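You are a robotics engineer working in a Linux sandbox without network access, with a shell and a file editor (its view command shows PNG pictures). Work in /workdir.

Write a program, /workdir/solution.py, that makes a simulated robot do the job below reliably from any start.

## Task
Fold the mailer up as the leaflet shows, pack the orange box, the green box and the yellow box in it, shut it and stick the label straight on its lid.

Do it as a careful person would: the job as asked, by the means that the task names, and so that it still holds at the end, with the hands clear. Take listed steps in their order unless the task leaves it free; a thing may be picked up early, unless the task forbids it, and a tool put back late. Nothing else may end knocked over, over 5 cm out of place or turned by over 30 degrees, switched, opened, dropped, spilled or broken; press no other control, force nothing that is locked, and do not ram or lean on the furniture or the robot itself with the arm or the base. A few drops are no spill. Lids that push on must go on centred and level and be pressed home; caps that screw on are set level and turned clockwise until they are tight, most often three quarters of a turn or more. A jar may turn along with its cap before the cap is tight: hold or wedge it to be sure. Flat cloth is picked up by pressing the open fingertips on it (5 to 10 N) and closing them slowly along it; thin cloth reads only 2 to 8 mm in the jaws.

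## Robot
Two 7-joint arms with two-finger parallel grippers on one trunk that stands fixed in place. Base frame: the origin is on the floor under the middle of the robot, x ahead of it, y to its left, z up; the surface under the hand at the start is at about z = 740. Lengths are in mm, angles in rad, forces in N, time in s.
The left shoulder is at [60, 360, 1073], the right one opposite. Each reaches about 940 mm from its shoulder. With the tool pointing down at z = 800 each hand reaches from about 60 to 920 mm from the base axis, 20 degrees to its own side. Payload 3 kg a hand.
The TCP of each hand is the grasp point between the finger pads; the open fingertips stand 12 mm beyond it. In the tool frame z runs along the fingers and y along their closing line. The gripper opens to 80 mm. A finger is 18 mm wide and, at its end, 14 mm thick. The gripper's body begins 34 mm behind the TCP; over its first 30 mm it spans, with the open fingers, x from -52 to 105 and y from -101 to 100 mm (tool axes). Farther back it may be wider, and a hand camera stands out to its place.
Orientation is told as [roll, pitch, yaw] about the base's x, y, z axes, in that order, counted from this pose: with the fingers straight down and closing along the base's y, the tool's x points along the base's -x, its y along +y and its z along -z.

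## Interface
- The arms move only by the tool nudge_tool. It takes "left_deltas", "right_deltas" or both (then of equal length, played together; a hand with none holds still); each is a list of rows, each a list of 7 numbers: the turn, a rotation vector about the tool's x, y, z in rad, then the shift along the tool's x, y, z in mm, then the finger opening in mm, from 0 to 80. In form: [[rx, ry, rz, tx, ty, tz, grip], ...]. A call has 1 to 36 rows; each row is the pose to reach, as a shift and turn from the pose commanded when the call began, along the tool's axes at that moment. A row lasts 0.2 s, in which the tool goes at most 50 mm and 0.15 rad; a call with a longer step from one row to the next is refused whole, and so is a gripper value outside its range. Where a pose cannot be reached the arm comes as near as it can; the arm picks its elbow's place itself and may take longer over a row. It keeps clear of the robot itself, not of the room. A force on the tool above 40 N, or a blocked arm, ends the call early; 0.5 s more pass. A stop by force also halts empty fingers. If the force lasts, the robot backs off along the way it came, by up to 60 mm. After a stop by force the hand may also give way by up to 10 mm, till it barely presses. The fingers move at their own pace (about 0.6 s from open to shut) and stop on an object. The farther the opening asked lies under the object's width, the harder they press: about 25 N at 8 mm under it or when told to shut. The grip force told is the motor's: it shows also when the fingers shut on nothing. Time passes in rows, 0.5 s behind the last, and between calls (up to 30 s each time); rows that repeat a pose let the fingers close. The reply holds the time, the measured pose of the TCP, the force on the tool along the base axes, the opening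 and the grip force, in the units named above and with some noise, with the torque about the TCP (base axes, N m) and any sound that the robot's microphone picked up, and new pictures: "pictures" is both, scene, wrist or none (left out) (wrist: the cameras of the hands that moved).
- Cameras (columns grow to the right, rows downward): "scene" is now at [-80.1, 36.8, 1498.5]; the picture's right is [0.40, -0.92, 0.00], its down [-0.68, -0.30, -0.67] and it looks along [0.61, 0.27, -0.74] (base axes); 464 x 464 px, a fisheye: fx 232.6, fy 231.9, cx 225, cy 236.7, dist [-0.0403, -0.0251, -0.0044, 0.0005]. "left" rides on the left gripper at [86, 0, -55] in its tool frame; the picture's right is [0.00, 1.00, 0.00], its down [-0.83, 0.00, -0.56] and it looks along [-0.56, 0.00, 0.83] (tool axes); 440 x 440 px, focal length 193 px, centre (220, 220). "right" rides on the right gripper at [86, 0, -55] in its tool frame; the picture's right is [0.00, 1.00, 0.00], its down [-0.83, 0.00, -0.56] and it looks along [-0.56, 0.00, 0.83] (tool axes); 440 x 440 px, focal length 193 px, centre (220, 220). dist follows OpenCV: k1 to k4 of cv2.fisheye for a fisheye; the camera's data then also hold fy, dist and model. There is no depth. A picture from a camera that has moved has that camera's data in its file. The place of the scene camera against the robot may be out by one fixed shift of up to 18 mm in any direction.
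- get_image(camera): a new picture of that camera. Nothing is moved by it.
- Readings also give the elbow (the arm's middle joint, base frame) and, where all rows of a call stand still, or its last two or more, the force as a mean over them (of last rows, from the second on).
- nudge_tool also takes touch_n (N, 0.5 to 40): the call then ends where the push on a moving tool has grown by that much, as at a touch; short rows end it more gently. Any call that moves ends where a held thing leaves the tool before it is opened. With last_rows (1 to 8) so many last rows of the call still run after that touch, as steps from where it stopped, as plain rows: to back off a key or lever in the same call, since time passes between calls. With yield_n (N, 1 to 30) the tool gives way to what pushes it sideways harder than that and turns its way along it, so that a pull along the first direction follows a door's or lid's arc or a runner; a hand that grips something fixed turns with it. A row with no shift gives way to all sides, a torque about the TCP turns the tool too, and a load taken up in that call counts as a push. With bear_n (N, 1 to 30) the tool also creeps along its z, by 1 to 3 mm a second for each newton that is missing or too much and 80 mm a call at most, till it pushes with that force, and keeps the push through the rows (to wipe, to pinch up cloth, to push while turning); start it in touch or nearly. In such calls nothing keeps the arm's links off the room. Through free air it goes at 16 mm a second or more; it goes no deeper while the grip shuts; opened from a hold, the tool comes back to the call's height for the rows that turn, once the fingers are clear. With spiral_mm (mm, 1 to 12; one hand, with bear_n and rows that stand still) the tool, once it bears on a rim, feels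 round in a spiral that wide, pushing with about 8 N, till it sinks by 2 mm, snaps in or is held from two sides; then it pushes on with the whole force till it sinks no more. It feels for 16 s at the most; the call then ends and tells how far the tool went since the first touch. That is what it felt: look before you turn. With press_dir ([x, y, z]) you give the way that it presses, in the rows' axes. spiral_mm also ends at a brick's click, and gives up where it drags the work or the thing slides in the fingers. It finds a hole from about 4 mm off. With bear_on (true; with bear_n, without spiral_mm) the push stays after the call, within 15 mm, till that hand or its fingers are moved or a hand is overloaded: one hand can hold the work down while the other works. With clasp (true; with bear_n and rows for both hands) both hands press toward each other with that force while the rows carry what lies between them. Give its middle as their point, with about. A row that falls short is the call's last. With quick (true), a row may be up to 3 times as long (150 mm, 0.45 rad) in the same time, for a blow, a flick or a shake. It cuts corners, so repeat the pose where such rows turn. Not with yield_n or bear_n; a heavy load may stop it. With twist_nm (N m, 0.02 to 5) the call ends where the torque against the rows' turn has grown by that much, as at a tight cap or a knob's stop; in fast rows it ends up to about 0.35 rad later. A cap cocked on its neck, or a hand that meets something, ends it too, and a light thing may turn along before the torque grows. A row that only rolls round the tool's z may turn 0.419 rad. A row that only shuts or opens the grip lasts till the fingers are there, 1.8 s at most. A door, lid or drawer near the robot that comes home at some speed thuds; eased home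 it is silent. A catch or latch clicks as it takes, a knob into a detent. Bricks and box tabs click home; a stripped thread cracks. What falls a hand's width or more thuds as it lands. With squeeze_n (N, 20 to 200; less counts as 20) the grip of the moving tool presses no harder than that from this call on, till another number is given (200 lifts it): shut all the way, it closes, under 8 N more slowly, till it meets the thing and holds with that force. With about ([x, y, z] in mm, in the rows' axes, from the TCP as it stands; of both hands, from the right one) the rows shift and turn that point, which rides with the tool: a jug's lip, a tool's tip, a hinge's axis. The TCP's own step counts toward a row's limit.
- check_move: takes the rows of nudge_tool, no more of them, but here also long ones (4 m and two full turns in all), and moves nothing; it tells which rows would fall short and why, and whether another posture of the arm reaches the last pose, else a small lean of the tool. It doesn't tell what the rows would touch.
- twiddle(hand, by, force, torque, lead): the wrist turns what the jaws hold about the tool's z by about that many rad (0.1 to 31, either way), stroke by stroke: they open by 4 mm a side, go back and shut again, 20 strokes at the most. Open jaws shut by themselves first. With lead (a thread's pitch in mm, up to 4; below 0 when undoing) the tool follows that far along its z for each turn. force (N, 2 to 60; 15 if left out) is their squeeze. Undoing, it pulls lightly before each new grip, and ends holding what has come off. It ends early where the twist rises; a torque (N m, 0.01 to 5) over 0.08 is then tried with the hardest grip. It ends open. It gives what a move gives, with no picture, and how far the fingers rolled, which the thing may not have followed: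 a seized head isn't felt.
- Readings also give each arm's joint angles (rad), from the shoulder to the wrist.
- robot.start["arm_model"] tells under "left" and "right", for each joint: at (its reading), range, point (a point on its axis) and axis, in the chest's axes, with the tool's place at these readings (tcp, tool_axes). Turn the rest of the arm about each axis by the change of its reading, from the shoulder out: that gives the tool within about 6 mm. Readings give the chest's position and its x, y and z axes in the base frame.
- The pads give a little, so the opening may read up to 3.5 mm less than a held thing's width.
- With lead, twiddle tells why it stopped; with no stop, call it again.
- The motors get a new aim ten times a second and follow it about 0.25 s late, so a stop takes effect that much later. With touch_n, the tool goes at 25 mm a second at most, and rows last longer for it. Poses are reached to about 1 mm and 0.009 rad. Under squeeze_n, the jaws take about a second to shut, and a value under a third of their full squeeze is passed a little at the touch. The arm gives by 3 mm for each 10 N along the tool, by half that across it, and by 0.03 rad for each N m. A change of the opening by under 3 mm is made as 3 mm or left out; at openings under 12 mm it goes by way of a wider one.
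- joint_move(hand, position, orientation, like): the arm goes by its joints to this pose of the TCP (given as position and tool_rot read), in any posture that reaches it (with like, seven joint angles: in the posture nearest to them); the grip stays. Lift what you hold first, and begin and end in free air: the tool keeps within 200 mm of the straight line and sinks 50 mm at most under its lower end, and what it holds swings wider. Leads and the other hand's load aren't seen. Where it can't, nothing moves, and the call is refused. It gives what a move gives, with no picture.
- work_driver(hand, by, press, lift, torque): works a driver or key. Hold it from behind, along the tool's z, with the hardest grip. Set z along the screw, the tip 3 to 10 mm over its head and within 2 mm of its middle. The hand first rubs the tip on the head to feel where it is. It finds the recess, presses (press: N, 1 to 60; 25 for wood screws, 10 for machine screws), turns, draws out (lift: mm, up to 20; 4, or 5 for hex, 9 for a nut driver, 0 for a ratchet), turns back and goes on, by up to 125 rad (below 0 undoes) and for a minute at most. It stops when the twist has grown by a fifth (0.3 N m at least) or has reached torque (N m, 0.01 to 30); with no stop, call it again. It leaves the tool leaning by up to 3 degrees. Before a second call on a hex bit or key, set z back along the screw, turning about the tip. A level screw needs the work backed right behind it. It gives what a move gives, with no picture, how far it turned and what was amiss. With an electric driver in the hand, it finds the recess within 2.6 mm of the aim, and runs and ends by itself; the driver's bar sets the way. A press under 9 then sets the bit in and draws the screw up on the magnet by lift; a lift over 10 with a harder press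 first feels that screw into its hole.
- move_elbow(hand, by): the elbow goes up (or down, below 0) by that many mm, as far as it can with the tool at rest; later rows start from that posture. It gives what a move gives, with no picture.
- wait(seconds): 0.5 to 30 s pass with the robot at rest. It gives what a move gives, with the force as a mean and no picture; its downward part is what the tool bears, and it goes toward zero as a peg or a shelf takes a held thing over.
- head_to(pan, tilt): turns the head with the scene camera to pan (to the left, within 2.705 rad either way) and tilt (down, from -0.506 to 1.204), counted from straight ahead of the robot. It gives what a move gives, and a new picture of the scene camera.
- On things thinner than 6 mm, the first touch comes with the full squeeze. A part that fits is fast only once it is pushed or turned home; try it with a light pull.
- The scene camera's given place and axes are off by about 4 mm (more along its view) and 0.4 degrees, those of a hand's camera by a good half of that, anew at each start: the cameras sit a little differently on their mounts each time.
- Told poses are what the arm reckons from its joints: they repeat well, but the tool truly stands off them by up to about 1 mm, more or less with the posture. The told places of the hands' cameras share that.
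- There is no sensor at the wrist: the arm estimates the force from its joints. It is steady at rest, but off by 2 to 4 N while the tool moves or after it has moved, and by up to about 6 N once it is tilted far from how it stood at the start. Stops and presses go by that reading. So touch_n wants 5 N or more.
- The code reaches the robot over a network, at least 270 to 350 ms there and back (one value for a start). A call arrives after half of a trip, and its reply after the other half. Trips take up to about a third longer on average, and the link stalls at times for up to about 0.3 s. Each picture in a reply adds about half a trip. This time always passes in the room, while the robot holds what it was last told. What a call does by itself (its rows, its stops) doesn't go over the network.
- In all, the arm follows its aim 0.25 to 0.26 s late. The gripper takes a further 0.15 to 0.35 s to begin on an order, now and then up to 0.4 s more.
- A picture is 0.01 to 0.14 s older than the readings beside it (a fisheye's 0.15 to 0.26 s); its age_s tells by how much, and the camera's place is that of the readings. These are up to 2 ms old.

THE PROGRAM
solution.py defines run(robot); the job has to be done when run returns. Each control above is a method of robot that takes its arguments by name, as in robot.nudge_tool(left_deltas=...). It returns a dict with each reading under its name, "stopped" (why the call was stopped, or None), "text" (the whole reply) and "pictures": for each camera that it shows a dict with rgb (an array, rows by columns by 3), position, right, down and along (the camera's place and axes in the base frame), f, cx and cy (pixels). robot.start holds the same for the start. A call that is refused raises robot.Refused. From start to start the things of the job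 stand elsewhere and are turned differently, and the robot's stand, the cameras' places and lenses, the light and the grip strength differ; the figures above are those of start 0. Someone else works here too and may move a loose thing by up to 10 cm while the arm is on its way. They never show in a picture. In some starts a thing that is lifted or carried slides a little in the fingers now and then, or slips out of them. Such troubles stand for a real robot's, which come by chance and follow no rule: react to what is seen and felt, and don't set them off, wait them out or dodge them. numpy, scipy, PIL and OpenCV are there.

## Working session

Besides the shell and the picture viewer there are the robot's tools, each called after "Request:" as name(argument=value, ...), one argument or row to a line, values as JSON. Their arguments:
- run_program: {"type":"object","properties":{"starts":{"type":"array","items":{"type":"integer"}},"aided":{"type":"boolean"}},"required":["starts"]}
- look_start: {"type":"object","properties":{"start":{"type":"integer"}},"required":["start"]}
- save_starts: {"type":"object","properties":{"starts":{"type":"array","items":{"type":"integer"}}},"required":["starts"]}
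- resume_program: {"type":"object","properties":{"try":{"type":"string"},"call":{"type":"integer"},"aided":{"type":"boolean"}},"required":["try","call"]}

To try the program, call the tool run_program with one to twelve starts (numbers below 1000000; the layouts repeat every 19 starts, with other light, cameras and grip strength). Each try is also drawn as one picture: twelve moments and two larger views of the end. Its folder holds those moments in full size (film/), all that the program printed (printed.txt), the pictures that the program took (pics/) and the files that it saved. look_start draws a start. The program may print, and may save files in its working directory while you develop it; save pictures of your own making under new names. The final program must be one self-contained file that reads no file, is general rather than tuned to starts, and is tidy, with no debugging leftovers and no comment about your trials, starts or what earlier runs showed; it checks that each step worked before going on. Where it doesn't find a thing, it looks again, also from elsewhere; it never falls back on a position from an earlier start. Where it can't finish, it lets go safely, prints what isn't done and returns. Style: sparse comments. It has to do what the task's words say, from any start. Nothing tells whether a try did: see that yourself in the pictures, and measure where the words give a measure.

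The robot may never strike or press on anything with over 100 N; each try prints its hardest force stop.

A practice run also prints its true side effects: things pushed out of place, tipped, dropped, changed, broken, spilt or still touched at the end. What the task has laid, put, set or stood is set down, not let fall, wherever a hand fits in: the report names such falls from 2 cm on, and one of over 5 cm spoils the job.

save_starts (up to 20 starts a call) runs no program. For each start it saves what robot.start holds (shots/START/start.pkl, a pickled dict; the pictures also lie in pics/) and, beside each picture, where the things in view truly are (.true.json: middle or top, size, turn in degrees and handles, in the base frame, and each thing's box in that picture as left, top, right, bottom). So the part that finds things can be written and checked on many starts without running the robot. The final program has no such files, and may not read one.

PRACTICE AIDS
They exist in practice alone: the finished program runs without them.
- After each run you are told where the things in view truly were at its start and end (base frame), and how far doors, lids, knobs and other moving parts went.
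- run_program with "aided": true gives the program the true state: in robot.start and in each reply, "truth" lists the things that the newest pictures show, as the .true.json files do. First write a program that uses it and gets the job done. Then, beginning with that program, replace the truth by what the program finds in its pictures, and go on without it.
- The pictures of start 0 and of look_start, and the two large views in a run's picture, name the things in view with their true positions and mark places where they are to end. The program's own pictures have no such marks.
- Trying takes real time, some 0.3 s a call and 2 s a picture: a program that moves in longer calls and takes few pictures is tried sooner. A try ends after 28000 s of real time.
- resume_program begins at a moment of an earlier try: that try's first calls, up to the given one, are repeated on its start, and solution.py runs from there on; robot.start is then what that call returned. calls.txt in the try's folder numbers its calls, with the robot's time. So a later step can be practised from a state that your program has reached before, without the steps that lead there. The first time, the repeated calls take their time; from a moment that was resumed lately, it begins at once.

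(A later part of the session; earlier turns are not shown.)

Request:
run_program(
  starts=[124,125,126,127,128,129,130,131,132,133,134,135],
  aided=true,
)

```text
start 124: the program ran to its end; ended at 1011 s after 292 calls; force stops 0; side effects: none; picture: runs/131_start124/film.png
truly, at the start (base frame, mm): mailer middle [550.0, 70.0, 741.0], turned -55.0 degrees; orange box middle [550.0, -244.0, 756.0], turned -86.0 degrees; mailer inside top [553.0, 73.0, 743.0], turned -55.0 degrees; green box middle [634.0, -243.0, 756.0], turned -93.0 degrees; yellow box middle [718.0, -242.0, 756.0], turned -87.0 degrees; label middle [663.0, 475.0, 815.0], turned -93.0 degrees; mailer left back ear middle [557.0, 226.0, 741.0], turned to 0.0 degrees (shut 90.0, open 0.0); mailer left lid wing middle [642.0, 276.0, 741.0], turned to 0.0 degrees (shut 90.0, open 0.0); mailer back wall middle [629.0, 127.0, 741.0], turned to -0.0 degrees (shut 90.0, open 0.0); mailer lid middle [708.0, 183.0, 741.0], turned to -0.0 degrees (shut 90.0, open 0.0); mailer left outer wall middle [471.0, 180.0, 741.0], turned to 0.0 degrees (shut 90.0, open 0.0); mailer left wall top middle [448.0, 213.0, 741.0], turned to 0.0 degrees (shut 90.0, open 0.0); service kit board middle [635.0, -243.0, 744.0], turned -89.0 degrees; mailer left inner wall middle [425.0, 245.0, 741.0], turned to 0.0 degrees (shut 90.0, open 0.0); mailer right front ear middle [542.0, -86.0, 741.0], turned to -0.0 degrees (shut 90.0, open 0.0); mailer tuck flap middle [783.0, 237.0, 741.0], turned to -0.0 degrees (shut 90.0, open 0.0)
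truly, at the end (base frame, mm): label middle [491.0, 104.0, 814.0], turned -90.0 degrees; service kit board middle [635.0, -243.0, 744.0], turned -89.0 degrees; label feeder middle [690.0, 474.0, 777.0], turned -93.0 degrees; mailer left wall top middle [491.0, 198.0, 814.0], turned to 91.0 degrees (shut 90.0, open 0.0); mailer right wall top middle [493.0, 8.0, 814.0], turned to 93.8 degrees (shut 90.0, open 0.0); mailer left outer wall middle [491.0, 202.0, 778.0], turned to 89.6 degrees (shut 90.0, open 0.0); mailer right outer wall middle [493.0, 5.0, 778.0], turned to 89.6 degrees (shut 90.0, open 0.0); mailer left lid wing middle [492.0, 190.0, 785.0], turned to 90.3 degrees (shut 90.0, open 0.0); mailer right inner wall middle [493.0, 12.0, 778.0], turned to 85.7 degrees (shut 90.0, open 0.0); mailer lid middle [493.0, 103.0, 812.0], turned to 91.5 degrees (shut 90.0, open 0.0); mailer back wall middle [553.0, 104.0, 778.0], turned to 90.7 degrees (shut 90.0, open 0.0); mailer front wall middle [430.0, 102.0, 778.0], turned to 89.5 degrees (shut 90.0, open 0.0)
truly, parts that move: mailer left back ear turns from 90 (shut) to 0 (open) degrees: 0 at the start, -17.9 to 146.9 on the way, 89.6 at the end; mailer left lid wing turns from 90 (shut) to 0 (open) degrees: 0 at the start, -1.3 to 154.8 on the way, 90.3 at the end; mailer back wall turns from 90 (shut) to 0 (open) degrees: -0 at the start, -0 to 144 on the way, 90.7 at the end; mailer lid turns from 90 (shut) to 0 (open) degrees: -0 at the start, -1.4 to 91.5 on the way, 91.5 at the end; mailer left outer wall turns from 90 (shut) to 0 (open) degrees: 0 at the start, -0.9 to 90.4 on the way, 89.6 at the end; mailer left wall top turns from 90 (shut) to 0 (open) degrees: 0 at the start, -0.9 to 94 on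 the way, 91 at the end; mailer left inner wall turns from 90 (shut) to 0 (open) degrees: 0 at the start, 0 to 133.7 on the way, 88.4 at the end; mailer right front ear turns from 90 (shut) to 0 (open) degrees: -0 at the start, -42.3 to 153.1 on the way, 89.6 at the end
done

start 125: the program ran to its end; ended at 1187 s after 342 calls; force stops 2, the hardest at 40 N; side effects: none; picture: runs/131_start125/film.png
truly, at the start (base frame, mm): mailer middle [569.0, -43.0, 741.0], turned -61.0 degrees; orange box middle [620.0, -495.0, 756.0], turned 28.0 degrees; mailer inside top [572.0, -41.0, 743.0], turned -61.0 degrees; green box middle [584.0, -419.0, 756.0], turned 21.0 degrees; yellow box middle [548.0, -343.0, 756.0], turned 27.0 degrees; label middle [652.0, 325.0, 815.0], turned -71.0 degrees; service kit board middle [583.0, -418.0, 744.0], turned 25.0 degrees; mailer left front ear middle [424.0, 17.0, 741.0], turned to -0.0 degrees (shut 90.0, open 0.0); mailer left outer wall middle [502.0, 75.0, 741.0], turned to 0.0 degrees (shut 90.0, open 0.0); mailer left wall top middle [483.0, 110.0, 741.0], turned to 0.0 degrees (shut 90.0, open 0.0); mailer left inner wall middle [464.0, 144.0, 741.0], turned to 0.0 degrees (shut 90.0, open 0.0); mailer right front ear middle [545.0, -197.0, 741.0], turned to -0.0 degrees (shut 90.0, open 0.0); mailer front wall middle [483.0, -91.0, 741.0], turned to 0.0 degrees (shut 90.0, open 0.0); mailer right inner wall middle [674.0, -229.0, 741.0], turned to 0.0 degrees (shut 90.0, open 0.0); mailer right wall top middle [654.0, -195.0, 741.0], turned to 0.0 degrees (shut 90.0, open 0.0); mailer left back ear middle [593.0, 112.0, 741.0], turned to 0.0 degrees (shut 90.0, open 0.0)
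truly, at the end (base frame, mm): label middle [497.0, -6.0, 814.0], turned -90.0 degrees; service kit board middle [573.0, -422.0, 744.0], turned 30.0 degrees; label feeder middle [676.0, 333.0, 777.0], turned -71.0 degrees; mailer left wall top middle [498.0, 89.0, 814.0], turned to 92.4 degrees (shut 90.0, open 0.0); mailer right wall top middle [500.0, -101.0, 815.0], turned to 78.7 degrees (shut 90.0, open 0.0); mailer left outer wall middle [498.0, 92.0, 778.0], turned to 89.6 degrees (shut 90.0, open 0.0); mailer right outer wall middle [500.0, -105.0, 778.0], turned to 89.7 degrees (shut 90.0, open 0.0); mailer left lid wing middle [500.0, 80.0, 785.0], turned to 90.8 degrees (shut 90.0, open 0.0); mailer left inner wall middle [498.0, 85.0, 778.0], turned to 87.0 degrees (shut 90.0, open 0.0); mailer right inner wall middle [500.0, -98.0, 780.0], turned to 100.6 degrees (shut 90.0, open 0.0); mailer lid middle [500.0, -6.0, 812.0], turned to 91.5 degrees (shut 90.0, open 0.0); mailer back wall middle [560.0, -6.0, 778.0], turned to 90.7 degrees (shut 90.0, open 0.0); mailer front wall middle [437.0, -7.0, 778.0], turned to 89.4 degrees (shut 90.0, open 0.0)
truly, parts that move: mailer left front ear turns from 90 (shut) to 0 (open) degrees: -0 at the start, -43.8 to 149.1 on the way, 89.5 at the end; mailer left outer wall turns from 90 (shut) to 0 (open) degrees: 0 at the start, -0.3 to 90.4 on the way, 89.6 at the end; mailer left wall top turns from 90 (shut) to 0 (open) degrees: 0 at the start, -1.3 to 94.5 on the way, 92.4 at the end; mailer left inner wall turns from 90 (shut) to 0 (open) degrees: 0 at the start, 0 to 130.5 on the way, 87 at the end; mailer right front ear turns from 90 (shut) to 0 (open) degrees: -0 at the start, -43.8 to 151.1 on the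 way, 89.6 at the end; mailer front wall turns from 90 (shut) to 0 (open) degrees: 0 at the start, 0 to 152.3 on the way, 89.4 at the end; mailer right inner wall turns from 90 (shut) to 0 (open) degrees: 0 at the start, 0 to 130.9 on the way, 100.6 at the end; mailer right wall top turns from 90 (shut) to 0 (open) degrees: 0 at the start, -1 to 80 on the way, 78.7 at the end
done

start 126: the program ran to its end; ended at 1164 s after 328 calls; force stops 0; side effects: none; picture: runs/131_start126/film.png
truly, at the start (base frame, mm): mailer middle [383.0, -130.0, 741.0], turned -106.0 degrees; orange box middle [579.0, -443.0, 756.0], turned 115.0 degrees; mailer inside top [387.0, -131.0, 743.0], turned -106.0 degrees; green box middle [501.0, -474.0, 756.0], turned 108.0 degrees; yellow box middle [423.0, -505.0, 756.0], turned 114.0 degrees; label middle [508.0, 277.0, 815.0], turned -85.0 degrees; service kit board middle [500.0, -475.0, 744.0], turned 112.0 degrees; mailer left back ear middle [510.0, -39.0, 741.0], turned to 0.0 degrees (shut 90.0, open 0.0); mailer left outer wall middle [421.0, 0.0, 741.0], turned to 0.0 degrees (shut 90.0, open 0.0); mailer left wall top middle [432.0, 38.0, 741.0], turned to 0.0 degrees (shut 90.0, open 0.0); mailer back wall middle [477.0, -157.0, 741.0], turned to -0.0 degrees (shut 90.0, open 0.0); mailer left inner wall middle [444.0, 76.0, 741.0], turned to 0.0 degrees (shut 90.0, open 0.0); mailer left lid wing middle [602.0, -75.0, 741.0], turned to 0.0 degrees (shut 90.0, open 0.0); mailer right inner wall middle [323.0, -335.0, 741.0], turned to 0.0 degrees (shut 90.0, open 0.0); mailer right back ear middle [441.0, -275.0, 741.0], turned to 0.0 degrees (shut 90.0, open 0.0); mailer right lid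 wing middle [537.0, -294.0, 741.0], turned to 0.0 degrees (shut 90.0, open 0.0)
truly, at the end (base frame, mm): label middle [435.0, -132.0, 814.0], turned -89.0 degrees; mailer left wall top middle [430.0, -36.0, 814.0], turned to 91.0 degrees (shut 90.0, open 0.0); mailer left lid wing middle [431.0, -44.0, 785.0], turned to 89.2 degrees (shut 90.0, open 0.0); mailer left outer wall middle [430.0, -33.0, 778.0], turned to 89.6 degrees (shut 90.0, open 0.0); mailer left inner wall middle [430.0, -40.0, 778.0], turned to 88.5 degrees (shut 90.0, open 0.0); mailer lid middle [431.0, -131.0, 812.0], turned to 91.5 degrees (shut 90.0, open 0.0); service kit board middle [499.0, -474.0, 744.0], turned 112.0 degrees; mailer back wall middle [491.0, -131.0, 778.0], turned to 90.7 degrees (shut 90.0, open 0.0); mailer front wall middle [369.0, -132.0, 778.0], turned to 89.4 degrees (shut 90.0, open 0.0); label feeder middle [534.0, 280.0, 777.0], turned -85.0 degrees; mailer right wall top middle [431.0, -227.0, 815.0], turned to 79.1 degrees (shut 90.0, open 0.0); mailer right outer wall middle [431.0, -230.0, 778.0], turned to 89.7 degrees (shut 90.0, open 0.0); mailer right inner wall middle [431.0, -223.0, 780.0], turned to 100.2 degrees (shut 90.0, open 0.0)
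truly, parts that move: mailer left back ear turns from 90 (shut) to 0 (open) degrees: 0 at the start, -18.3 to 148.1 on the way, 89.6 at the end; mailer left outer wall turns from 90 (shut) to 0 (open) degrees: 0 at the start, -0.9 to 90.4 on the way, 89.6 at the end; mailer left wall top turns from 90 (shut) to 0 (open) degrees: 0 at the start, -1 to 94.1 on the way, 91 at the end; mailer back wall turns from 90 (shut) to 0 (open) degrees: -0 at the start, -0 to 144.1 on the way, 90.7 at the end; mailer left inner wall turns from 90 (shut) to 0 (open) degrees: 0 at the start, 0 to 135.1 on the way, 88.5 at the end; mailer left lid wing turns from 90 (shut) to 0 (open) degrees: 0 at the start, -1.3 to 156.7 on the way, 89.2 at the end; mailer right inner wall turns from 90 (shut) to 0 (open) degrees: 0 at the start, 0 to 135.9 on the way, 100.2 at the end; mailer right back ear turns from 90 (shut) to 0 (open) degrees: 0 at the start, -18.3 to 150.9 on the way, 89.6 at the end
done

start 127: the program ran to its end; ended at 1071 s after 307 calls; force stops 0; side effects: none; picture: runs/131_start127/film.png
truly, at the start (base frame, mm): mailer middle [548.0, 58.0, 741.0], turned -111.0 degrees; orange box middle [532.0, -319.0, 756.0], turned -99.0 degrees; mailer inside top [551.0, 57.0, 743.0], turned -111.0 degrees; green box middle [614.0, -337.0, 756.0], turned -106.0 degrees; yellow box middle [696.0, -354.0, 756.0], turned -100.0 degrees; label middle [664.0, 386.0, 815.0], turned -103.0 degrees; mailer left front ear middle [502.0, 208.0, 741.0], turned to -0.0 degrees (shut 90.0, open 0.0); mailer left outer wall middle [597.0, 184.0, 741.0], turned to 0.0 degrees (shut 90.0, open 0.0); mailer front wall middle [457.0, 94.0, 741.0], turned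 to 0.0 degrees (shut 90.0, open 0.0); mailer left wall top middle [611.0, 221.0, 741.0], turned to 0.0 degrees (shut 90.0, open 0.0); mailer left inner wall middle [625.0, 258.0, 741.0], turned to 0.0 degrees (shut 90.0, open 0.0); mailer right inner wall middle [470.0, -141.0, 741.0], turned to 0.0 degrees (shut 90.0, open 0.0); service kit board middle [615.0, -337.0, 744.0], turned -102.0 degrees; mailer left back ear middle [682.0, 138.0, 741.0], turned to 0.0 degrees (shut 90.0, open 0.0); mailer right wall top middle [484.0, -105.0, 741.0], turned to 0.0 degrees (shut 90.0, open 0.0); mailer back wall middle [639.0, 23.0, 741.0], turned to -0.0 degrees (shut 90.0, open 0.0)
truly, at the end (base frame, mm): label middle [484.0, 57.0, 814.0], turned -89.0 degrees; service kit board middle [615.0, -337.0, 744.0], turned -102.0 degrees; label feeder middle [690.0, 380.0, 777.0], turned -103.0 degrees; mailer left wall top middle [485.0, 152.0, 815.0], turned to 78.2 degrees (shut 90.0, open 0.0); mailer right wall top middle [487.0, -38.0, 815.0], turned to 80.7 degrees (shut 90.0, open 0.0); mailer left outer wall middle [485.0, 156.0, 778.0], turned to 89.7 degrees (shut 90.0, open 0.0); mailer left inner wall middle [485.0, 148.0, 780.0], turned to 101.1 degrees (shut 90.0, open 0.0); mailer right outer wall middle [487.0, -41.0, 778.0], turned to 89.7 degrees (shut 90.0, open 0.0); mailer right inner wall middle [487.0, -34.0, 780.0], turned to 98.6 degrees (shut 90.0, open 0.0); mailer lid middle [486.0, 57.0, 812.0], turned to 91.5 degrees (shut 90.0, open 0.0); mailer back wall middle [547.0, 58.0, 778.0], turned to 90.7 degrees (shut 90.0, open 0.0); mailer front wall middle [424.0, 57.0, 778.0], turned to 89.5 degrees (shut 90.0, open 0.0)
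truly, parts that move: mailer left front ear turns from 90 (shut) to 0 (open) degrees: -0 at the start, -42.5 to 154.3 on the way, 89.6 at the end; mailer left outer wall turns from 90 (shut) to 0 (open) degrees: 0 at the start, -0.6 to 90.4 on the way, 89.7 at the end; mailer front wall turns from 90 (shut) to 0 (open) degrees: 0 at the start, 0 to 150.6 on the way, 89.5 at the end; mailer left wall top turns from 90 (shut) to 0 (open) degrees: 0 at the start, -1 to 81.9 on the way, 78.2 at the end; mailer left inner wall turns from 90 (shut) to 0 (open) degrees: 0 at the start, 0 to 133.8 on the way, 101.1 at the end; mailer right inner wall turns from 90 (shut) to 0 (open) degrees: 0 at the start, 0 to 131.3 on the way, 98.6 at the end; mailer left back ear turns from 90 (shut) to 0 (open) degrees: 0 at the start, -19.5 to 143.1 on the way, 89.6 at the end; mailer right wall top turns from 90 (shut) to 0 (open) degrees: 0 at the start, -0.9 to 82 on the way, 80.7 at the end
done

start 128: the program ran to its end; ended at 1005 s after 288 calls; force stops 1, the hardest at 40 N; side effects: none; picture: runs/131_start128/film.png
truly, at the start (base frame, mm): mailer middle [508.0, -35.0, 741.0], turned -110.0 degrees; orange box middle [547.0, -487.0, 756.0], turned -61.0 degrees; mailer inside top [511.0, -37.0, 743.0], turned -110.0 degrees; green box middle [623.0, -450.0, 756.0], turned -68.0 degrees; yellow box middle [698.0, -413.0, 756.0], turned -62.0 degrees; label middle [601.0, 272.0, 815.0], turned -74.0 degrees; mailer left back ear middle [641.0, 46.0, 741.0], turned to 0.0 degrees (shut 90.0, open 0.0); mailer left lid wing middle [730.0, 4.0, 741.0], turned to 0.0 degrees (shut 90.0, open 0.0); mailer back wall middle [600.0, -69.0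, 741.0], turned to -0.0 degrees (shut 90.0, open 0.0); mailer lid middle [690.0, -103.0, 741.0], turned to -0.0 degrees (shut 90.0, open 0.0); service kit board middle [623.0, -450.0, 744.0], turned -64.0 degrees; mailer left outer wall middle [555.0, 91.0, 741.0], turned to 0.0 degrees (shut 90.0, open 0.0); mailer left wall top middle [568.0, 129.0, 741.0], turned to 0.0 degrees (shut 90.0, open 0.0); mailer left inner wall middle [582.0, 165.0, 741.0], turned to 0.0 degrees (shut 90.0, open 0.0); mailer tuck flap middle [777.0, -135.0, 741.0], turned to -0.0 degrees (shut 90.0, open 0.0); label feeder middle [626.0, 279.0, 777.0], turned -74.0 degrees
truly, at the end (base frame, mm): label middle [498.0, -128.0, 814.0], turned -90.0 degrees; mailer left wall top middle [497.0, -32.0, 815.0], turned to 88.2 degrees (shut 90.0, open 0.0); mailer left lid wing middle [499.0, -40.0, 785.0], turned to 89.7 degrees (shut 90.0, open 0.0); mailer left outer wall middle [497.0, -29.0, 778.0], turned to 89.6 degrees (shut 90.0, open 0.0); mailer left inner wall middle [497.0, -36.0, 779.0], turned to 91.2 degrees (shut 90.0, open 0.0); mailer lid middle [498.0, -128.0, 812.0], turned to 91.5 degrees (shut 90.0, open 0.0); service kit board middle [623.0, -450.0, 744.0], turned -64.0 degrees; mailer back wall middle [558.0, -128.0, 778.0], turned to 90.7 degrees (shut 90.0, open 0.0); mailer front wall middle [435.0, -127.0, 778.0], turned to 89.4 degrees (shut 90.0, open 0.0); label feeder middle [626.0, 279.0, 777.0], turned -74.0 degrees; mailer right wall top middle [497.0, -223.0, 815.0], turned to 80.5 degrees (shut 90.0, open 0.0); mailer right outer wall middle [497.0, -226.0, 778.0], turned to 89.7 degrees (shut 90.0, open 0.0); mailer right inner wall middle [497.0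, -219.0, 780.0], turned to 98.9 degrees (shut 90.0, open 0.0)
truly, parts that move: mailer left back ear turns from 90 (shut) to 0 (open) degrees: 0 at the start, -19.4 to 146.8 on the way, 89.6 at the end; mailer left lid wing turns from 90 (shut) to 0 (open) degrees: 0 at the start, 0 to 154.3 on the way, 89.7 at the end; mailer back wall turns from 90 (shut) to 0 (open) degrees: -0 at the start, -0 to 144.5 on the way, 90.7 at the end; mailer lid turns from 90 (shut) to 0 (open) degrees: -0 at the start, -3 to 91.5 on the way, 91.5 at the end; mailer left outer wall turns from 90 (shut) to 0 (open) degrees: 0 at the start, -0.6 to 90.4 on the way, 89.6 at the end; mailer left wall top turns from 90 (shut) to 0 (open) degrees: 0 at the start, -0.9 to 90.4 on the way, 88.2 at the end; mailer left inner wall turns from 90 (shut) to 0 (open) degrees: 0 at the start, 0 to 134.3 on the way, 91.2 at the end; mailer tuck flap turns from 90 (shut) to 0 (open) degrees: -0 at the start, -1.2 to 115.7 on the way, 88.5 at the end
done

start 129: the program ran to its end; ended at 1019 s after 288 calls; force stops 0; side effects: none; picture: runs/131_start129/film.png
truly, at the start (base frame, mm): mailer middle [575.0, -66.0, 741.0], turned -57.0 degrees; orange box middle [749.0, -385.0, 756.0], turned 89.0 degrees; mailer inside top [578.0, -64.0, 743.0], turned -57.0 degrees; green box middle [665.0, -380.0, 756.0], turned 82.0 degrees; yellow box middle [581.0, -374.0, 756.0], turned 88.0 degrees; label middle [659.0, 339.0, 815.0], turned -90.0 degrees; mailer right front ear middle [562.0, -222.0, 741.0], turned to -0.0 degrees (shut 90.0, open 0.0); mailer front wall middle [493.0, -120.0, 741.0], turned to 0.0 degrees (shut 90.0, open 0.0); service kit board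 middle [664.0, -380.0, 744.0], turned 86.0 degrees; mailer left lid wing middle [675.0, 136.0, 741.0], turned to 0.0 degrees (shut 90.0, open 0.0); mailer right outer wall middle [649.0, -179.0, 741.0], turned to 0.0 degrees (shut 90.0, open 0.0); mailer right wall top middle [671.0, -212.0, 741.0], turned to 0.0 degrees (shut 90.0, open 0.0); mailer right inner wall middle [693.0, -245.0, 741.0], turned to 0.0 degrees (shut 90.0, open 0.0); mailer left back ear middle [588.0, 89.0, 741.0], turned to 0.0 degrees (shut 90.0, open 0.0); mailer lid middle [737.0, 41.0, 741.0], turned to -0.0 degrees (shut 90.0, open 0.0); label feeder middle [685.0, 339.0, 777.0], turned -90.0 degrees
truly, at the end (base frame, mm): label middle [496.0, -27.0, 814.0], turned -89.0 degrees; label feeder middle [685.0, 339.0, 777.0], turned -90.0 degrees; service kit board middle [664.0, -380.0, 744.0], turned 86.0 degrees; mailer right wall top middle [498.0, -125.0, 815.0], turned to 86.5 degrees (shut 90.0, open 0.0); mailer left wall top middle [497.0, 66.0, 815.0], turned to 77.8 degrees (shut 90.0, open 0.0); mailer right outer wall middle [498.0, -128.0, 778.0], turned to 89.6 degrees (shut 90.0, open 0.0); mailer left outer wall middle [497.0, 69.0, 778.0], turned to 89.7 degrees (shut 90.0, open 0.0); mailer right inner wall middle [498.0, -121.0, 779.0], turned to 92.9 degrees (shut 90.0, open 0.0); mailer left inner wall middle [497.0, 62.0, 780.0], turned to 101.5 degrees (shut 90.0, open 0.0); mailer lid middle [498.0, -29.0, 812.0], turned to 91.5 degrees (shut 90.0, open 0.0); mailer back wall middle [559.0, -29.0, 778.0], turned to 90.7 degrees (shut 90.0, open 0.0); mailer front wall middle [436.0, -30.0, 778.0], turned to 89.5 degrees (shut 90.0, open 0.0)
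truly, parts that move: mailer right front ear turns from 90 (shut) to 0 (open) degrees: -0 at the start, -36.6 to 151.1 on the way, 89.6 at the end; mailer front wall turns from 90 (shut) to 0 (open) degrees: 0 at the start, 0 to 150.5 on the way, 89.5 at the end; mailer left lid wing turns from 90 (shut) to 0 (open) degrees: 0 at the start, -0.3 to 154.5 on the way, 90 at the end; mailer right outer wall turns from 90 (shut) to 0 (open) degrees: 0 at the start, -4.2 to 90.4 on the way, 89.6 at the end; mailer right wall top turns from 90 (shut) to 0 (open) degrees: 0 at the start, -1 to 87.7 on the way, 86.5 at the end; mailer right inner wall turns from 90 (shut) to 0 (open) degrees: 0 at the start, 0 to 134.7 on the way, 92.9 at the end; mailer left back ear turns from 90 (shut) to 0 (open) degrees: 0 at the start, -18.3 to 143.6 on the way, 89.6 at the end; mailer lid turns from 90 (shut) to 0 (open) degrees: -0 at the start, -3 to 91.5 on the way, 91.5 at the end
done

start 130: the program ran to its end; ended at 1068 s after 308 calls; force stops 0; side effects: none; picture: runs/131_start130/film.png
truly, at the start (base frame, mm): mailer middle [466.0, 105.0, 741.0], turned -108.0 degrees; orange box middle [459.0, -298.0, 756.0], turned -60.0 degrees; mailer inside top [470.0, 104.0, 743.0], turned -108.0 degrees; green box middle [533.0, -259.0, 756.0], turned -67.0 degrees; yellow box middle [608.0, -221.0, 756.0], turned -61.0 degrees; label middle [607.0, 449.0, 815.0], turned -100.0 degrees; mailer left inner wall middle [533.0, 309.0, 741.0], turned to 0.0 degrees (shut 90.0, open 0.0); mailer left back ear middle [596.0, 192.0, 741.0], turned to 0.0 degrees (shut 90.0, open 0.0); label feeder middle [632.0, 444.0, 777.0], turned -100.0 degrees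; mailer left wall top middle [520.0, 272.0, 741.0], turned to 0.0 degrees (shut 90.0, open 0.0); mailer left outer wall middle [508.0, 234.0, 741.0], turned to 0.0 degrees (shut 90.0, open 0.0); mailer left lid wing middle [687.0, 154.0, 741.0], turned to 0.0 degrees (shut 90.0, open 0.0); mailer left front ear middle [412.0, 252.0, 741.0], turned to -0.0 degrees (shut 90.0, open 0.0); service kit board middle [534.0, -259.0, 744.0], turned -63.0 degrees; mailer back wall middle [560.0, 75.0, 741.0], turned to -0.0 degrees (shut 90.0, open 0.0); mailer lid middle [651.0, 45.0, 741.0], turned to -0.0 degrees (shut 90.0, open 0.0)
truly, at the end (base frame, mm): label middle [460.0, 85.0, 814.0], turned -90.0 degrees; service kit board middle [534.0, -259.0, 744.0], turned -63.0 degrees; label feeder middle [632.0, 444.0, 777.0], turned -100.0 degrees; mailer right wall top middle [458.0, -12.0, 815.0], turned to 86.6 degrees (shut 90.0, open 0.0); mailer left wall top middle [457.0, 179.0, 814.0], turned to 91.5 degrees (shut 90.0, open 0.0); mailer right outer wall middle [458.0, -15.0, 778.0], turned to 89.6 degrees (shut 90.0, open 0.0); mailer left outer wall middle [457.0, 182.0, 778.0], turned to 89.6 degrees (shut 90.0, open 0.0); mailer right inner wall middle [458.0, -8.0, 779.0], turned to 92.8 degrees (shut 90.0, open 0.0); mailer left lid wing middle [459.0, 171.0, 785.0], turned to 89.7 degrees (shut 90.0, open 0.0); mailer left inner wall middle [457.0, 175.0, 778.0], turned to 88.0 degrees (shut 90.0, open 0.0); mailer lid middle [458.0, 84.0, 812.0], turned to 91.5 degrees (shut 90.0, open 0.0); mailer back wall middle [519.0, 84.0, 778.0], turned to 90.7 degrees (shut 90.0, open 0.0); mailer front wall middle [396.0, 83.0, 778.0], turned to 89.4 degrees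 (shut 90.0, open 0.0)
truly, parts that move: mailer left inner wall turns from 90 (shut) to 0 (open) degrees: 0 at the start, 0 to 133.6 on the way, 88 at the end; mailer left back ear turns from 90 (shut) to 0 (open) degrees: 0 at the start, -18.7 to 147.7 on the way, 89.8 at the end; mailer left wall top turns from 90 (shut) to 0 (open) degrees: 0 at the start, -0.9 to 94.3 on the way, 91.5 at the end; mailer left outer wall turns from 90 (shut) to 0 (open) degrees: 0 at the start, -0.9 to 90.4 on the way, 89.6 at the end; mailer left lid wing turns from 90 (shut) to 0 (open) degrees: 0 at the start, -1.4 to 154.2 on the way, 89.7 at the end; mailer left front ear turns from 90 (shut) to 0 (open) degrees: -0 at the start, -49.8 to 144.4 on the way, 89.6 at the end; mailer back wall turns from 90 (shut) to 0 (open) degrees: -0 at the start, -0 to 144.3 on the way, 90.7 at the end; mailer lid turns from 90 (shut) to 0 (open) degrees: -0 at the start, -2.8 to 91.5 on the way, 91.5 at the end
done

start 131: the program ran to its end; ended at 1109 s after 310 calls; force stops 0; side effects: none; picture: runs/131_start131/film.png
truly, at the start (base frame, mm): mailer middle [444.0, 102.0, 741.0], turned -114.0 degrees; orange box middle [624.0, -317.0, 756.0], turned 86.0 degrees; mailer inside top [448.0, 100.0, 743.0], turned -114.0 degrees; green box middle [540.0, -308.0, 756.0], turned 79.0 degrees; yellow box middle [457.0, -298.0, 756.0], turned 85.0 degrees; label middle [558.0, 428.0, 815.0], turned -85.0 degrees; service kit board middle [539.0, -308.0, 744.0], turned 83.0 degrees; mailer left back ear middle [582.0, 175.0, 741.0], turned to 0.0 degrees (shut 90.0, open 0.0); mailer left lid wing middle [668.0, 128.0, 741.0], turned to 0.0 degrees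 (shut 90.0, open 0.0); mailer left outer wall middle [499.0, 225.0, 741.0], turned to 0.0 degrees (shut 90.0, open 0.0); mailer right inner wall middle [358.0, -94.0, 741.0], turned to 0.0 degrees (shut 90.0, open 0.0); mailer left wall top middle [515.0, 262.0, 741.0], turned to 0.0 degrees (shut 90.0, open 0.0); mailer back wall middle [534.0, 62.0, 741.0], turned to -0.0 degrees (shut 90.0, open 0.0); mailer left inner wall middle [531.0, 298.0, 741.0], turned to 0.0 degrees (shut 90.0, open 0.0); mailer right back ear middle [483.0, -49.0, 741.0], turned to 0.0 degrees (shut 90.0, open 0.0); mailer right wall top middle [373.0, -58.0, 741.0], turned to 0.0 degrees (shut 90.0, open 0.0)
truly, at the end (base frame, mm): label middle [421.0, 59.0, 814.0], turned -89.0 degrees; label feeder middle [584.0, 431.0, 777.0], turned -85.0 degrees; service kit board middle [539.0, -308.0, 744.0], turned 83.0 degrees; mailer left wall top middle [420.0, 157.0, 815.0], turned to 88.5 degrees (shut 90.0, open 0.0); mailer right wall top middle [421.0, -33.0, 815.0], turned to 78.9 degrees (shut 90.0, open 0.0); mailer left outer wall middle [420.0, 160.0, 778.0], turned to 89.6 degrees (shut 90.0, open 0.0); mailer left lid wing middle [422.0, 149.0, 785.0], turned to 89.6 degrees (shut 90.0, open 0.0); mailer right outer wall middle [421.0, -37.0, 778.0], turned to 89.7 degrees (shut 90.0, open 0.0); mailer left inner wall middle [420.0, 153.0, 779.0], turned to 91.0 degrees (shut 90.0, open 0.0); mailer right inner wall middle [421.0, -30.0, 780.0], turned to 100.4 degrees (shut 90.0, open 0.0); mailer lid middle [421.0, 62.0, 812.0], turned to 91.5 degrees (shut 90.0, open 0.0); mailer back wall middle [481.0, 62.0, 778.0], turned to 90.7 degrees (shut 90.0, open 0.0); mailer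 front wall middle [359.0, 62.0, 778.0], turned to 89.5 degrees (shut 90.0, open 0.0)
truly, parts that move: mailer left back ear turns from 90 (shut) to 0 (open) degrees: 0 at the start, -18.4 to 145.9 on the way, 89.7 at the end; mailer left lid wing turns from 90 (shut) to 0 (open) degrees: 0 at the start, -1.3 to 157.4 on the way, 89.6 at the end; mailer left outer wall turns from 90 (shut) to 0 (open) degrees: 0 at the start, -1.2 to 90.4 on the way, 89.6 at the end; mailer right inner wall turns from 90 (shut) to 0 (open) degrees: 0 at the start, 0 to 133.8 on the way, 100.4 at the end; mailer left wall top turns from 90 (shut) to 0 (open) degrees: 0 at the start, -0.8 to 94.8 on the way, 88.5 at the end; mailer back wall turns from 90 (shut) to 0 (open) degrees: -0 at the start, -0 to 144.2 on the way, 90.7 at the end; mailer left inner wall turns from 90 (shut) to 0 (open) degrees: 0 at the start, 0 to 134.7 on the way, 91 at the end; mailer right back ear turns from 90 (shut) to 0 (open) degrees: 0 at the start, -18.4 to 147.5 on the way, 89.6 at the end
done

start 132: the program ran to its end; ended at 1164 s after 331 calls; force stops 0; side effects: none; picture: runs/131_start132/film.png
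truly, at the start (base frame, mm): mailer middle [458.0, -22.0, 741.0], turned -111.0 degrees; orange box middle [477.0, -478.0, 756.0], turned -51.0 degrees; mailer inside top [462.0, -24.0, 743.0], turned -111.0 degrees; green box middle [544.0, -428.0, 756.0], turned -58.0 degrees; yellow box middle [612.0, -379.0, 756.0], turned -52.0 degrees; label middle [531.0, 312.0, 815.0], turned -85.0 degrees; service kit board middle [545.0, -428.0, 744.0], turned -54.0 degrees; mailer left outer wall middle [506.0, 104.0, 741.0], turned to 0.0 degrees (shut 90.0, open 0.0); mailer left wall top middle [520.0, 141.0, 741.0], turned to 0.0 degrees (shut 90.0, open 0.0); mailer left back ear middle [592.0, 58.0, 741.0], turned to 0.0 degrees (shut 90.0, open 0.0); mailer left inner wall middle [534.0, 178.0, 741.0], turned to 0.0 degrees (shut 90.0, open 0.0); mailer left front ear middle [412.0, 127.0, 741.0], turned to -0.0 degrees (shut 90.0, open 0.0); mailer back wall middle [550.0, -57.0, 741.0], turned to -0.0 degrees (shut 90.0, open 0.0); mailer front wall middle [367.0, 13.0, 741.0], turned to 0.0 degrees (shut 90.0, open 0.0); label feeder middle [556.0, 315.0, 777.0], turned -85.0 degrees; mailer left lid wing middle [681.0, 16.0, 741.0], turned to 0.0 degrees (shut 90.0, open 0.0)
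truly, at the end (base frame, mm): label middle [452.0, -109.0, 814.0], turned -90.0 degrees; mailer left wall top middle [451.0, -13.0, 815.0], turned to 76.6 degrees (shut 90.0, open 0.0); mailer left outer wall middle [451.0, -10.0, 778.0], turned to 89.8 degrees (shut 90.0, open 0.0); mailer left inner wall middle [452.0, -17.0, 780.0], turned to 102.7 degrees (shut 90.0, open 0.0); mailer lid middle [453.0, -108.0, 812.0], turned to 91.5 degrees (shut 90.0, open 0.0); service kit board middle [545.0, -428.0, 744.0], turned -54.0 degrees; mailer back wall middle [513.0, -108.0, 778.0], turned to 90.7 degrees (shut 90.0, open 0.0); mailer front wall middle [390.0, -109.0, 778.0], turned to 89.6 degrees (shut 90.0, open 0.0); label feeder middle [556.0, 315.0, 777.0], turned -85.0 degrees; mailer right wall top middle [452.0, -204.0, 815.0], turned to 79.2 degrees (shut 90.0, open 0.0); mailer right outer wall middle [452.0, -207.0, 778.0], turned to 89.7 degrees (shut 90.0, open 0.0); mailer right inner wall middle [452.0, -200.0, 780.0], turned to 100.2 degrees (shut 90.0, open 0.0)
truly, parts that move: mailer left outer wall turns from 90 (shut) to 0 (open) degrees: 0 at the start, -0.4 to 90.4 on the way, 89.8 at the end; mailer left wall top turns from 90 (shut) to 0 (open) degrees: 0 at the start, -0.9 to 80.4 on the way, 76.6 at the end; mailer left back ear turns from 90 (shut) to 0 (open) degrees: 0 at the start, -19.1 to 148.3 on the way, 89.6 at the end; mailer left inner wall turns from 90 (shut) to 0 (open) degrees: 0 at the start, 0 to 134.1 on the way, 102.7 at the end; mailer left front ear turns from 90 (shut) to 0 (open) degrees: -0 at the start, -39.6 to 150.2 on the way, 89.6 at the end; mailer back wall turns from 90 (shut) to 0 (open) degrees: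 -0 at the start, -0 to 144.4 on the way, 90.7 at the end; mailer front wall turns from 90 (shut) to 0 (open) degrees: 0 at the start, 0 to 151.2 on the way, 89.6 at the end; mailer left lid wing turns from 90 (shut) to 0 (open) degrees: 0 at the start, 0 to 154.4 on the way, 89.4 at the end
done

start 133: the program ran to its end; ended at 1041 s after 293 calls; force stops 0; side effects: none; picture: runs/131_start133/film.png
truly, at the start (base frame, mm): mailer middle [523.0, 65.0, 741.0], turned -95.0 degrees; orange box middle [585.0, -273.0, 756.0], turned -84.0 degrees; mailer inside top [527.0, 64.0, 743.0], turned -95.0 degrees; green box middle [668.0, -268.0, 756.0], turned -91.0 degrees; yellow box middle [752.0, -263.0, 756.0], turned -85.0 degrees; label middle [661.0, 444.0, 815.0], turned -91.0 degrees; label feeder middle [687.0, 444.0, 777.0], turned -91.0 degrees; mailer left inner wall middle [540.0, 278.0, 741.0], turned to 0.0 degrees (shut 90.0, open 0.0); service kit board middle [669.0, -268.0, 744.0], turned -87.0 degrees; mailer left wall top middle [537.0, 239.0, 741.0], turned to 0.0 degrees (shut 90.0, open 0.0); mailer left back ear middle [629.0, 179.0, 741.0], turned to 0.0 degrees (shut 90.0, open 0.0); mailer left outer wall middle [534.0, 199.0, 741.0], turned to 0.0 degrees (shut 90.0, open 0.0); mailer left lid wing middle [726.0, 163.0, 741.0], turned to 0.0 degrees (shut 90.0, open 0.0); mailer right inner wall middle [506.0, -149.0, 741.0], turned to 0.0 degrees (shut 90.0, open 0.0); mailer right wall top middle [509.0, -110.0, 741.0], turned to 0.0 degrees (shut 90.0, open 0.0); mailer left front ear middle [437.0, 195.0, 741.0], turned to -0.0 degrees (shut 90.0, open 0.0)
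truly, at the end (base frame, mm): mailer middle [493.0, 61.0, 741.0], turned -90.0 degrees; label middle [494.0, 61.0, 814.0], turned -89.0 degrees; label feeder middle [687.0, 444.0, 777.0], turned -91.0 degrees; service kit board middle [669.0, -268.0, 744.0], turned -87.0 degrees; mailer left wall top middle [494.0, 157.0, 815.0], turned to 75.6 degrees (shut 90.0, open 0.0); mailer right wall top middle [493.0, -34.0, 814.0], turned to 94.3 degrees (shut 90.0, open 0.0); mailer left outer wall middle [494.0, 160.0, 778.0], turned to 89.8 degrees (shut 90.0, open 0.0); mailer right outer wall middle [493.0, -37.0, 778.0], turned to 89.7 degrees (shut 90.0, open 0.0); mailer left inner wall middle [494.0, 153.0, 780.0], turned to 103.7 degrees (shut 90.0, open 0.0); mailer right inner wall middle [493.0, -30.0, 778.0], turned to 85.1 degrees (shut 90.0, open 0.0); mailer lid middle [494.0, 61.0, 812.0], turned to 91.5 degrees (shut 90.0, open 0.0); mailer back wall middle [555.0, 61.0, 778.0], turned to 90.7 degrees (shut 90.0, open 0.0); mailer front wall middle [432.0, 62.0, 778.0], turned to 89.6 degrees (shut 90.0, open 0.0)
truly, parts that move: mailer left inner wall turns from 90 (shut) to 0 (open) degrees: 0 at the start, 0 to 132.6 on the way, 103.7 at the end; mailer left wall top turns from 90 (shut) to 0 (open) degrees: 0 at the start, -1.1 to 80.6 on the way, 75.6 at the end; mailer left back ear turns from 90 (shut) to 0 (open) degrees: 0 at the start, -19 to 145.5 on the way, 89.6 at the end; mailer left outer wall turns from 90 (shut) to 0 (open) degrees: 0 at the start, -0.4 to 90.5 on the way, 89.8 at the end; mailer left lid wing turns from 90 (shut) to 0 (open) degrees: 0 at the start, -1.1 to 154.7 on the way, 90.1 at the end; mailer right inner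 wall turns from 90 (shut) to 0 (open) degrees: 0 at the start, 0 to 99 on the way, 85.1 at the end; mailer right wall top turns from 90 (shut) to 0 (open) degrees: 0 at the start, -0.9 to 99.4 on the way, 94.3 at the end; mailer left front ear turns from 90 (shut) to 0 (open) degrees: -0 at the start, -48.3 to 148.7 on the way, 89.6 at the end
done

start 134: the program ran to its end; ended at 1014 s after 292 calls; force stops 0; side effects: none; picture: runs/131_start134/film.png
truly, at the start (base frame, mm): mailer middle [483.0, 99.0, 741.0], turned -61.0 degrees; orange box middle [537.0, -299.0, 756.0], turned -84.0 degrees; mailer inside top [486.0, 101.0, 743.0], turned -61.0 degrees; green box middle [621.0, -295.0, 756.0], turned -91.0 degrees; yellow box middle [705.0, -290.0, 756.0], turned -85.0 degrees; label middle [591.0, 443.0, 815.0], turned -96.0 degrees; service kit board middle [622.0, -295.0, 744.0], turned -87.0 degrees; mailer right inner wall middle [588.0, -87.0, 741.0], turned to 0.0 degrees (shut 90.0, open 0.0); mailer left back ear middle [507.0, 254.0, 741.0], turned to 0.0 degrees (shut 90.0, open 0.0); mailer left outer wall middle [417.0, 217.0, 741.0], turned to 0.0 degrees (shut 90.0, open 0.0); mailer back wall middle [568.0, 147.0, 741.0], turned to -0.0 degrees (shut 90.0, open 0.0); mailer right wall top middle [568.0, -53.0, 741.0], turned to 0.0 degrees (shut 90.0, open 0.0); mailer left wall top middle [397.0, 252.0, 741.0], turned to 0.0 degrees (shut 90.0, open 0.0); mailer left lid wing middle [597.0, 294.0, 741.0], turned to 0.0 degrees (shut 90.0, open 0.0); mailer right front ear middle [458.0, -55.0, 741.0], turned to -0.0 degrees (shut 90.0, open 0.0); mailer left inner wall middle [378.0, 286.0, 741.0],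 turned to 0.0 degrees (shut 90.0, open 0.0)
truly, at the end (base frame, mm): label middle [475.0, 49.0, 814.0], turned -88.0 degrees; label feeder middle [617.0, 440.0, 777.0], turned -96.0 degrees; service kit board middle [622.0, -295.0, 744.0], turned -87.0 degrees; mailer right wall top middle [477.0, -45.0, 814.0], turned to 90.5 degrees (shut 90.0, open 0.0); mailer left wall top middle [472.0, 145.0, 815.0], turned to 77.5 degrees (shut 90.0, open 0.0); mailer right outer wall middle [477.0, -49.0, 778.0], turned to 89.6 degrees (shut 90.0, open 0.0); mailer left outer wall middle [471.0, 148.0, 778.0], turned to 89.7 degrees (shut 90.0, open 0.0); mailer left inner wall middle [472.0, 141.0, 780.0], turned to 101.8 degrees (shut 90.0, open 0.0); mailer right inner wall middle [477.0, -42.0, 778.0], turned to 89.0 degrees (shut 90.0, open 0.0); mailer lid middle [475.0, 50.0, 812.0], turned to 91.5 degrees (shut 90.0, open 0.0); mailer back wall middle [535.0, 52.0, 778.0], turned to 90.7 degrees (shut 90.0, open 0.0); mailer front wall middle [413.0, 48.0, 778.0], turned to 89.4 degrees (shut 90.0, open 0.0)
truly, parts that move: mailer right inner wall turns from 90 (shut) to 0 (open) degrees: 0 at the start, 0 to 130.9 on the way, 89 at the end; mailer left back ear turns from 90 (shut) to 0 (open) degrees: 0 at the start, -19.8 to 151.9 on the way, 90 at the end; mailer left outer wall turns from 90 (shut) to 0 (open) degrees: 0 at the start, -1.1 to 90.4 on the way, 89.7 at the end; mailer back wall turns from 90 (shut) to 0 (open) degrees: -0 at the start, -0 to 144.7 on the way, 90.7 at the end; mailer right wall top turns from 90 (shut) to 0 (open) degrees: 0 at the start, -1.1 to 91.8 on the way, 90.5 at the end; mailer left wall top turns from 90 (shut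) to 0 (open) degrees: 0 at the start, -1.1 to 81.6 on the way, 77.5 at the end; mailer left lid wing turns from 90 (shut) to 0 (open) degrees: 0 at the start, -1.5 to 155 on the way, 90.2 at the end; mailer right front ear turns from 90 (shut) to 0 (open) degrees: -0 at the start, -57.5 to 151.2 on the way, 89.6 at the end
done

start 135: the program ran to its end; ended at 1177 s after 342 calls; force stops 0; side effects: none; picture: runs/131_start135/film.png
truly, at the start (base frame, mm): mailer middle [455.0, -37.0, 741.0], turned -91.0 degrees; orange box middle [673.0, -384.0, 756.0], turned 88.0 degrees; mailer inside top [459.0, -37.0, 743.0], turned -91.0 degrees; green box middle [590.0, -376.0, 756.0], turned 81.0 degrees; yellow box middle [506.0, -368.0, 756.0], turned 87.0 degrees; label middle [618.0, 248.0, 815.0], turned -61.0 degrees; mailer right inner wall middle [452.0, -251.0, 741.0], turned to 0.0 degrees (shut 90.0, open 0.0); mailer right wall top middle [453.0, -212.0, 741.0], turned to 0.0 degrees (shut 90.0, open 0.0); service kit board middle [589.0, -376.0, 744.0], turned 85.0 degrees; mailer left outer wall middle [457.0, 98.0, 741.0], turned to 0.0 degrees (shut 90.0, open 0.0); mailer left back ear middle [554.0, 84.0, 741.0], turned to 0.0 degrees (shut 90.0, open 0.0); mailer back wall middle [553.0, -39.0, 741.0], turned to -0.0 degrees (shut 90.0, open 0.0); mailer right outer wall middle [453.0, -172.0, 741.0], turned to 0.0 degrees (shut 90.0, open 0.0); mailer left wall top middle [458.0, 138.0, 741.0], turned to 0.0 degrees (shut 90.0, open 0.0); mailer right back ear middle [550.0, -161.0, 741.0], turned to 0.0 degrees (shut 90.0, open 0.0); mailer left front ear middle [360.0, 87.0, 741.0], turned to -0.0 degrees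 (shut 90.0, open 0.0)
truly, at the end (base frame, mm): label middle [500.0, -52.0, 816.0], turned -97.0 degrees; label feeder middle [641.0, 260.0, 777.0], turned -61.0 degrees; service kit board middle [589.0, -377.0, 744.0], turned 85.0 degrees; mailer right wall top middle [487.0, -148.0, 814.0], turned to 93.0 degrees (shut 90.0, open 0.0); mailer left wall top middle [510.0, 41.0, 815.0], turned to 85.7 degrees (shut 90.0, open 0.0); mailer right outer wall middle [486.0, -152.0, 778.0], turned to 89.6 degrees (shut 90.0, open 0.0); mailer left outer wall middle [510.0, 44.0, 778.0], turned to 89.6 degrees (shut 90.0, open 0.0); mailer left lid wing middle [509.0, 33.0, 787.0], turned to 89.2 degrees (shut 90.0, open 0.0); mailer right lid wing middle [489.0, -140.0, 787.0], turned to 90.8 degrees (shut 90.0, open 0.0); mailer right inner wall middle [487.0, -144.0, 778.0], turned to 86.4 degrees (shut 90.0, open 0.0); mailer lid middle [499.0, -54.0, 814.0], turned to 89.7 degrees (shut 90.0, open 0.0); mailer back wall middle [559.0, -61.0, 778.0], turned to 90.7 degrees (shut 90.0, open 0.0)
truly, parts that move: mailer right inner wall turns from 90 (shut) to 0 (open) degrees: 0 at the start, 0 to 131 on the way, 86.4 at the end; mailer right wall top turns from 90 (shut) to 0 (open) degrees: 0 at the start, -0.9 to 94.3 on the way, 93 at the end; mailer left outer wall turns from 90 (shut) to 0 (open) degrees: 0 at the start, -0.1 to 90.4 on the way, 89.6 at the end; mailer left back ear turns from 90 (shut) to 0 (open) degrees: 0 at the start, -18.8 to 147.8 on the way, 89.9 at the end; mailer back wall turns from 90 (shut) to 0 (open) degrees: -0 at the start, -0 to 144.3 on the way, 90.7 at the end; mailer right outer wall turns from 90 (shut) to 0 (open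) degrees: 0 at the start, -2.6 to 90.5 on the way, 89.6 at the end; mailer left wall top turns from 90 (shut) to 0 (open) degrees: 0 at the start, -1 to 90.1 on the way, 85.7 at the end; mailer right back ear turns from 90 (shut) to 0 (open) degrees: 0 at the start, -19.3 to 149.9 on the way, 89.6 at the end
done
```

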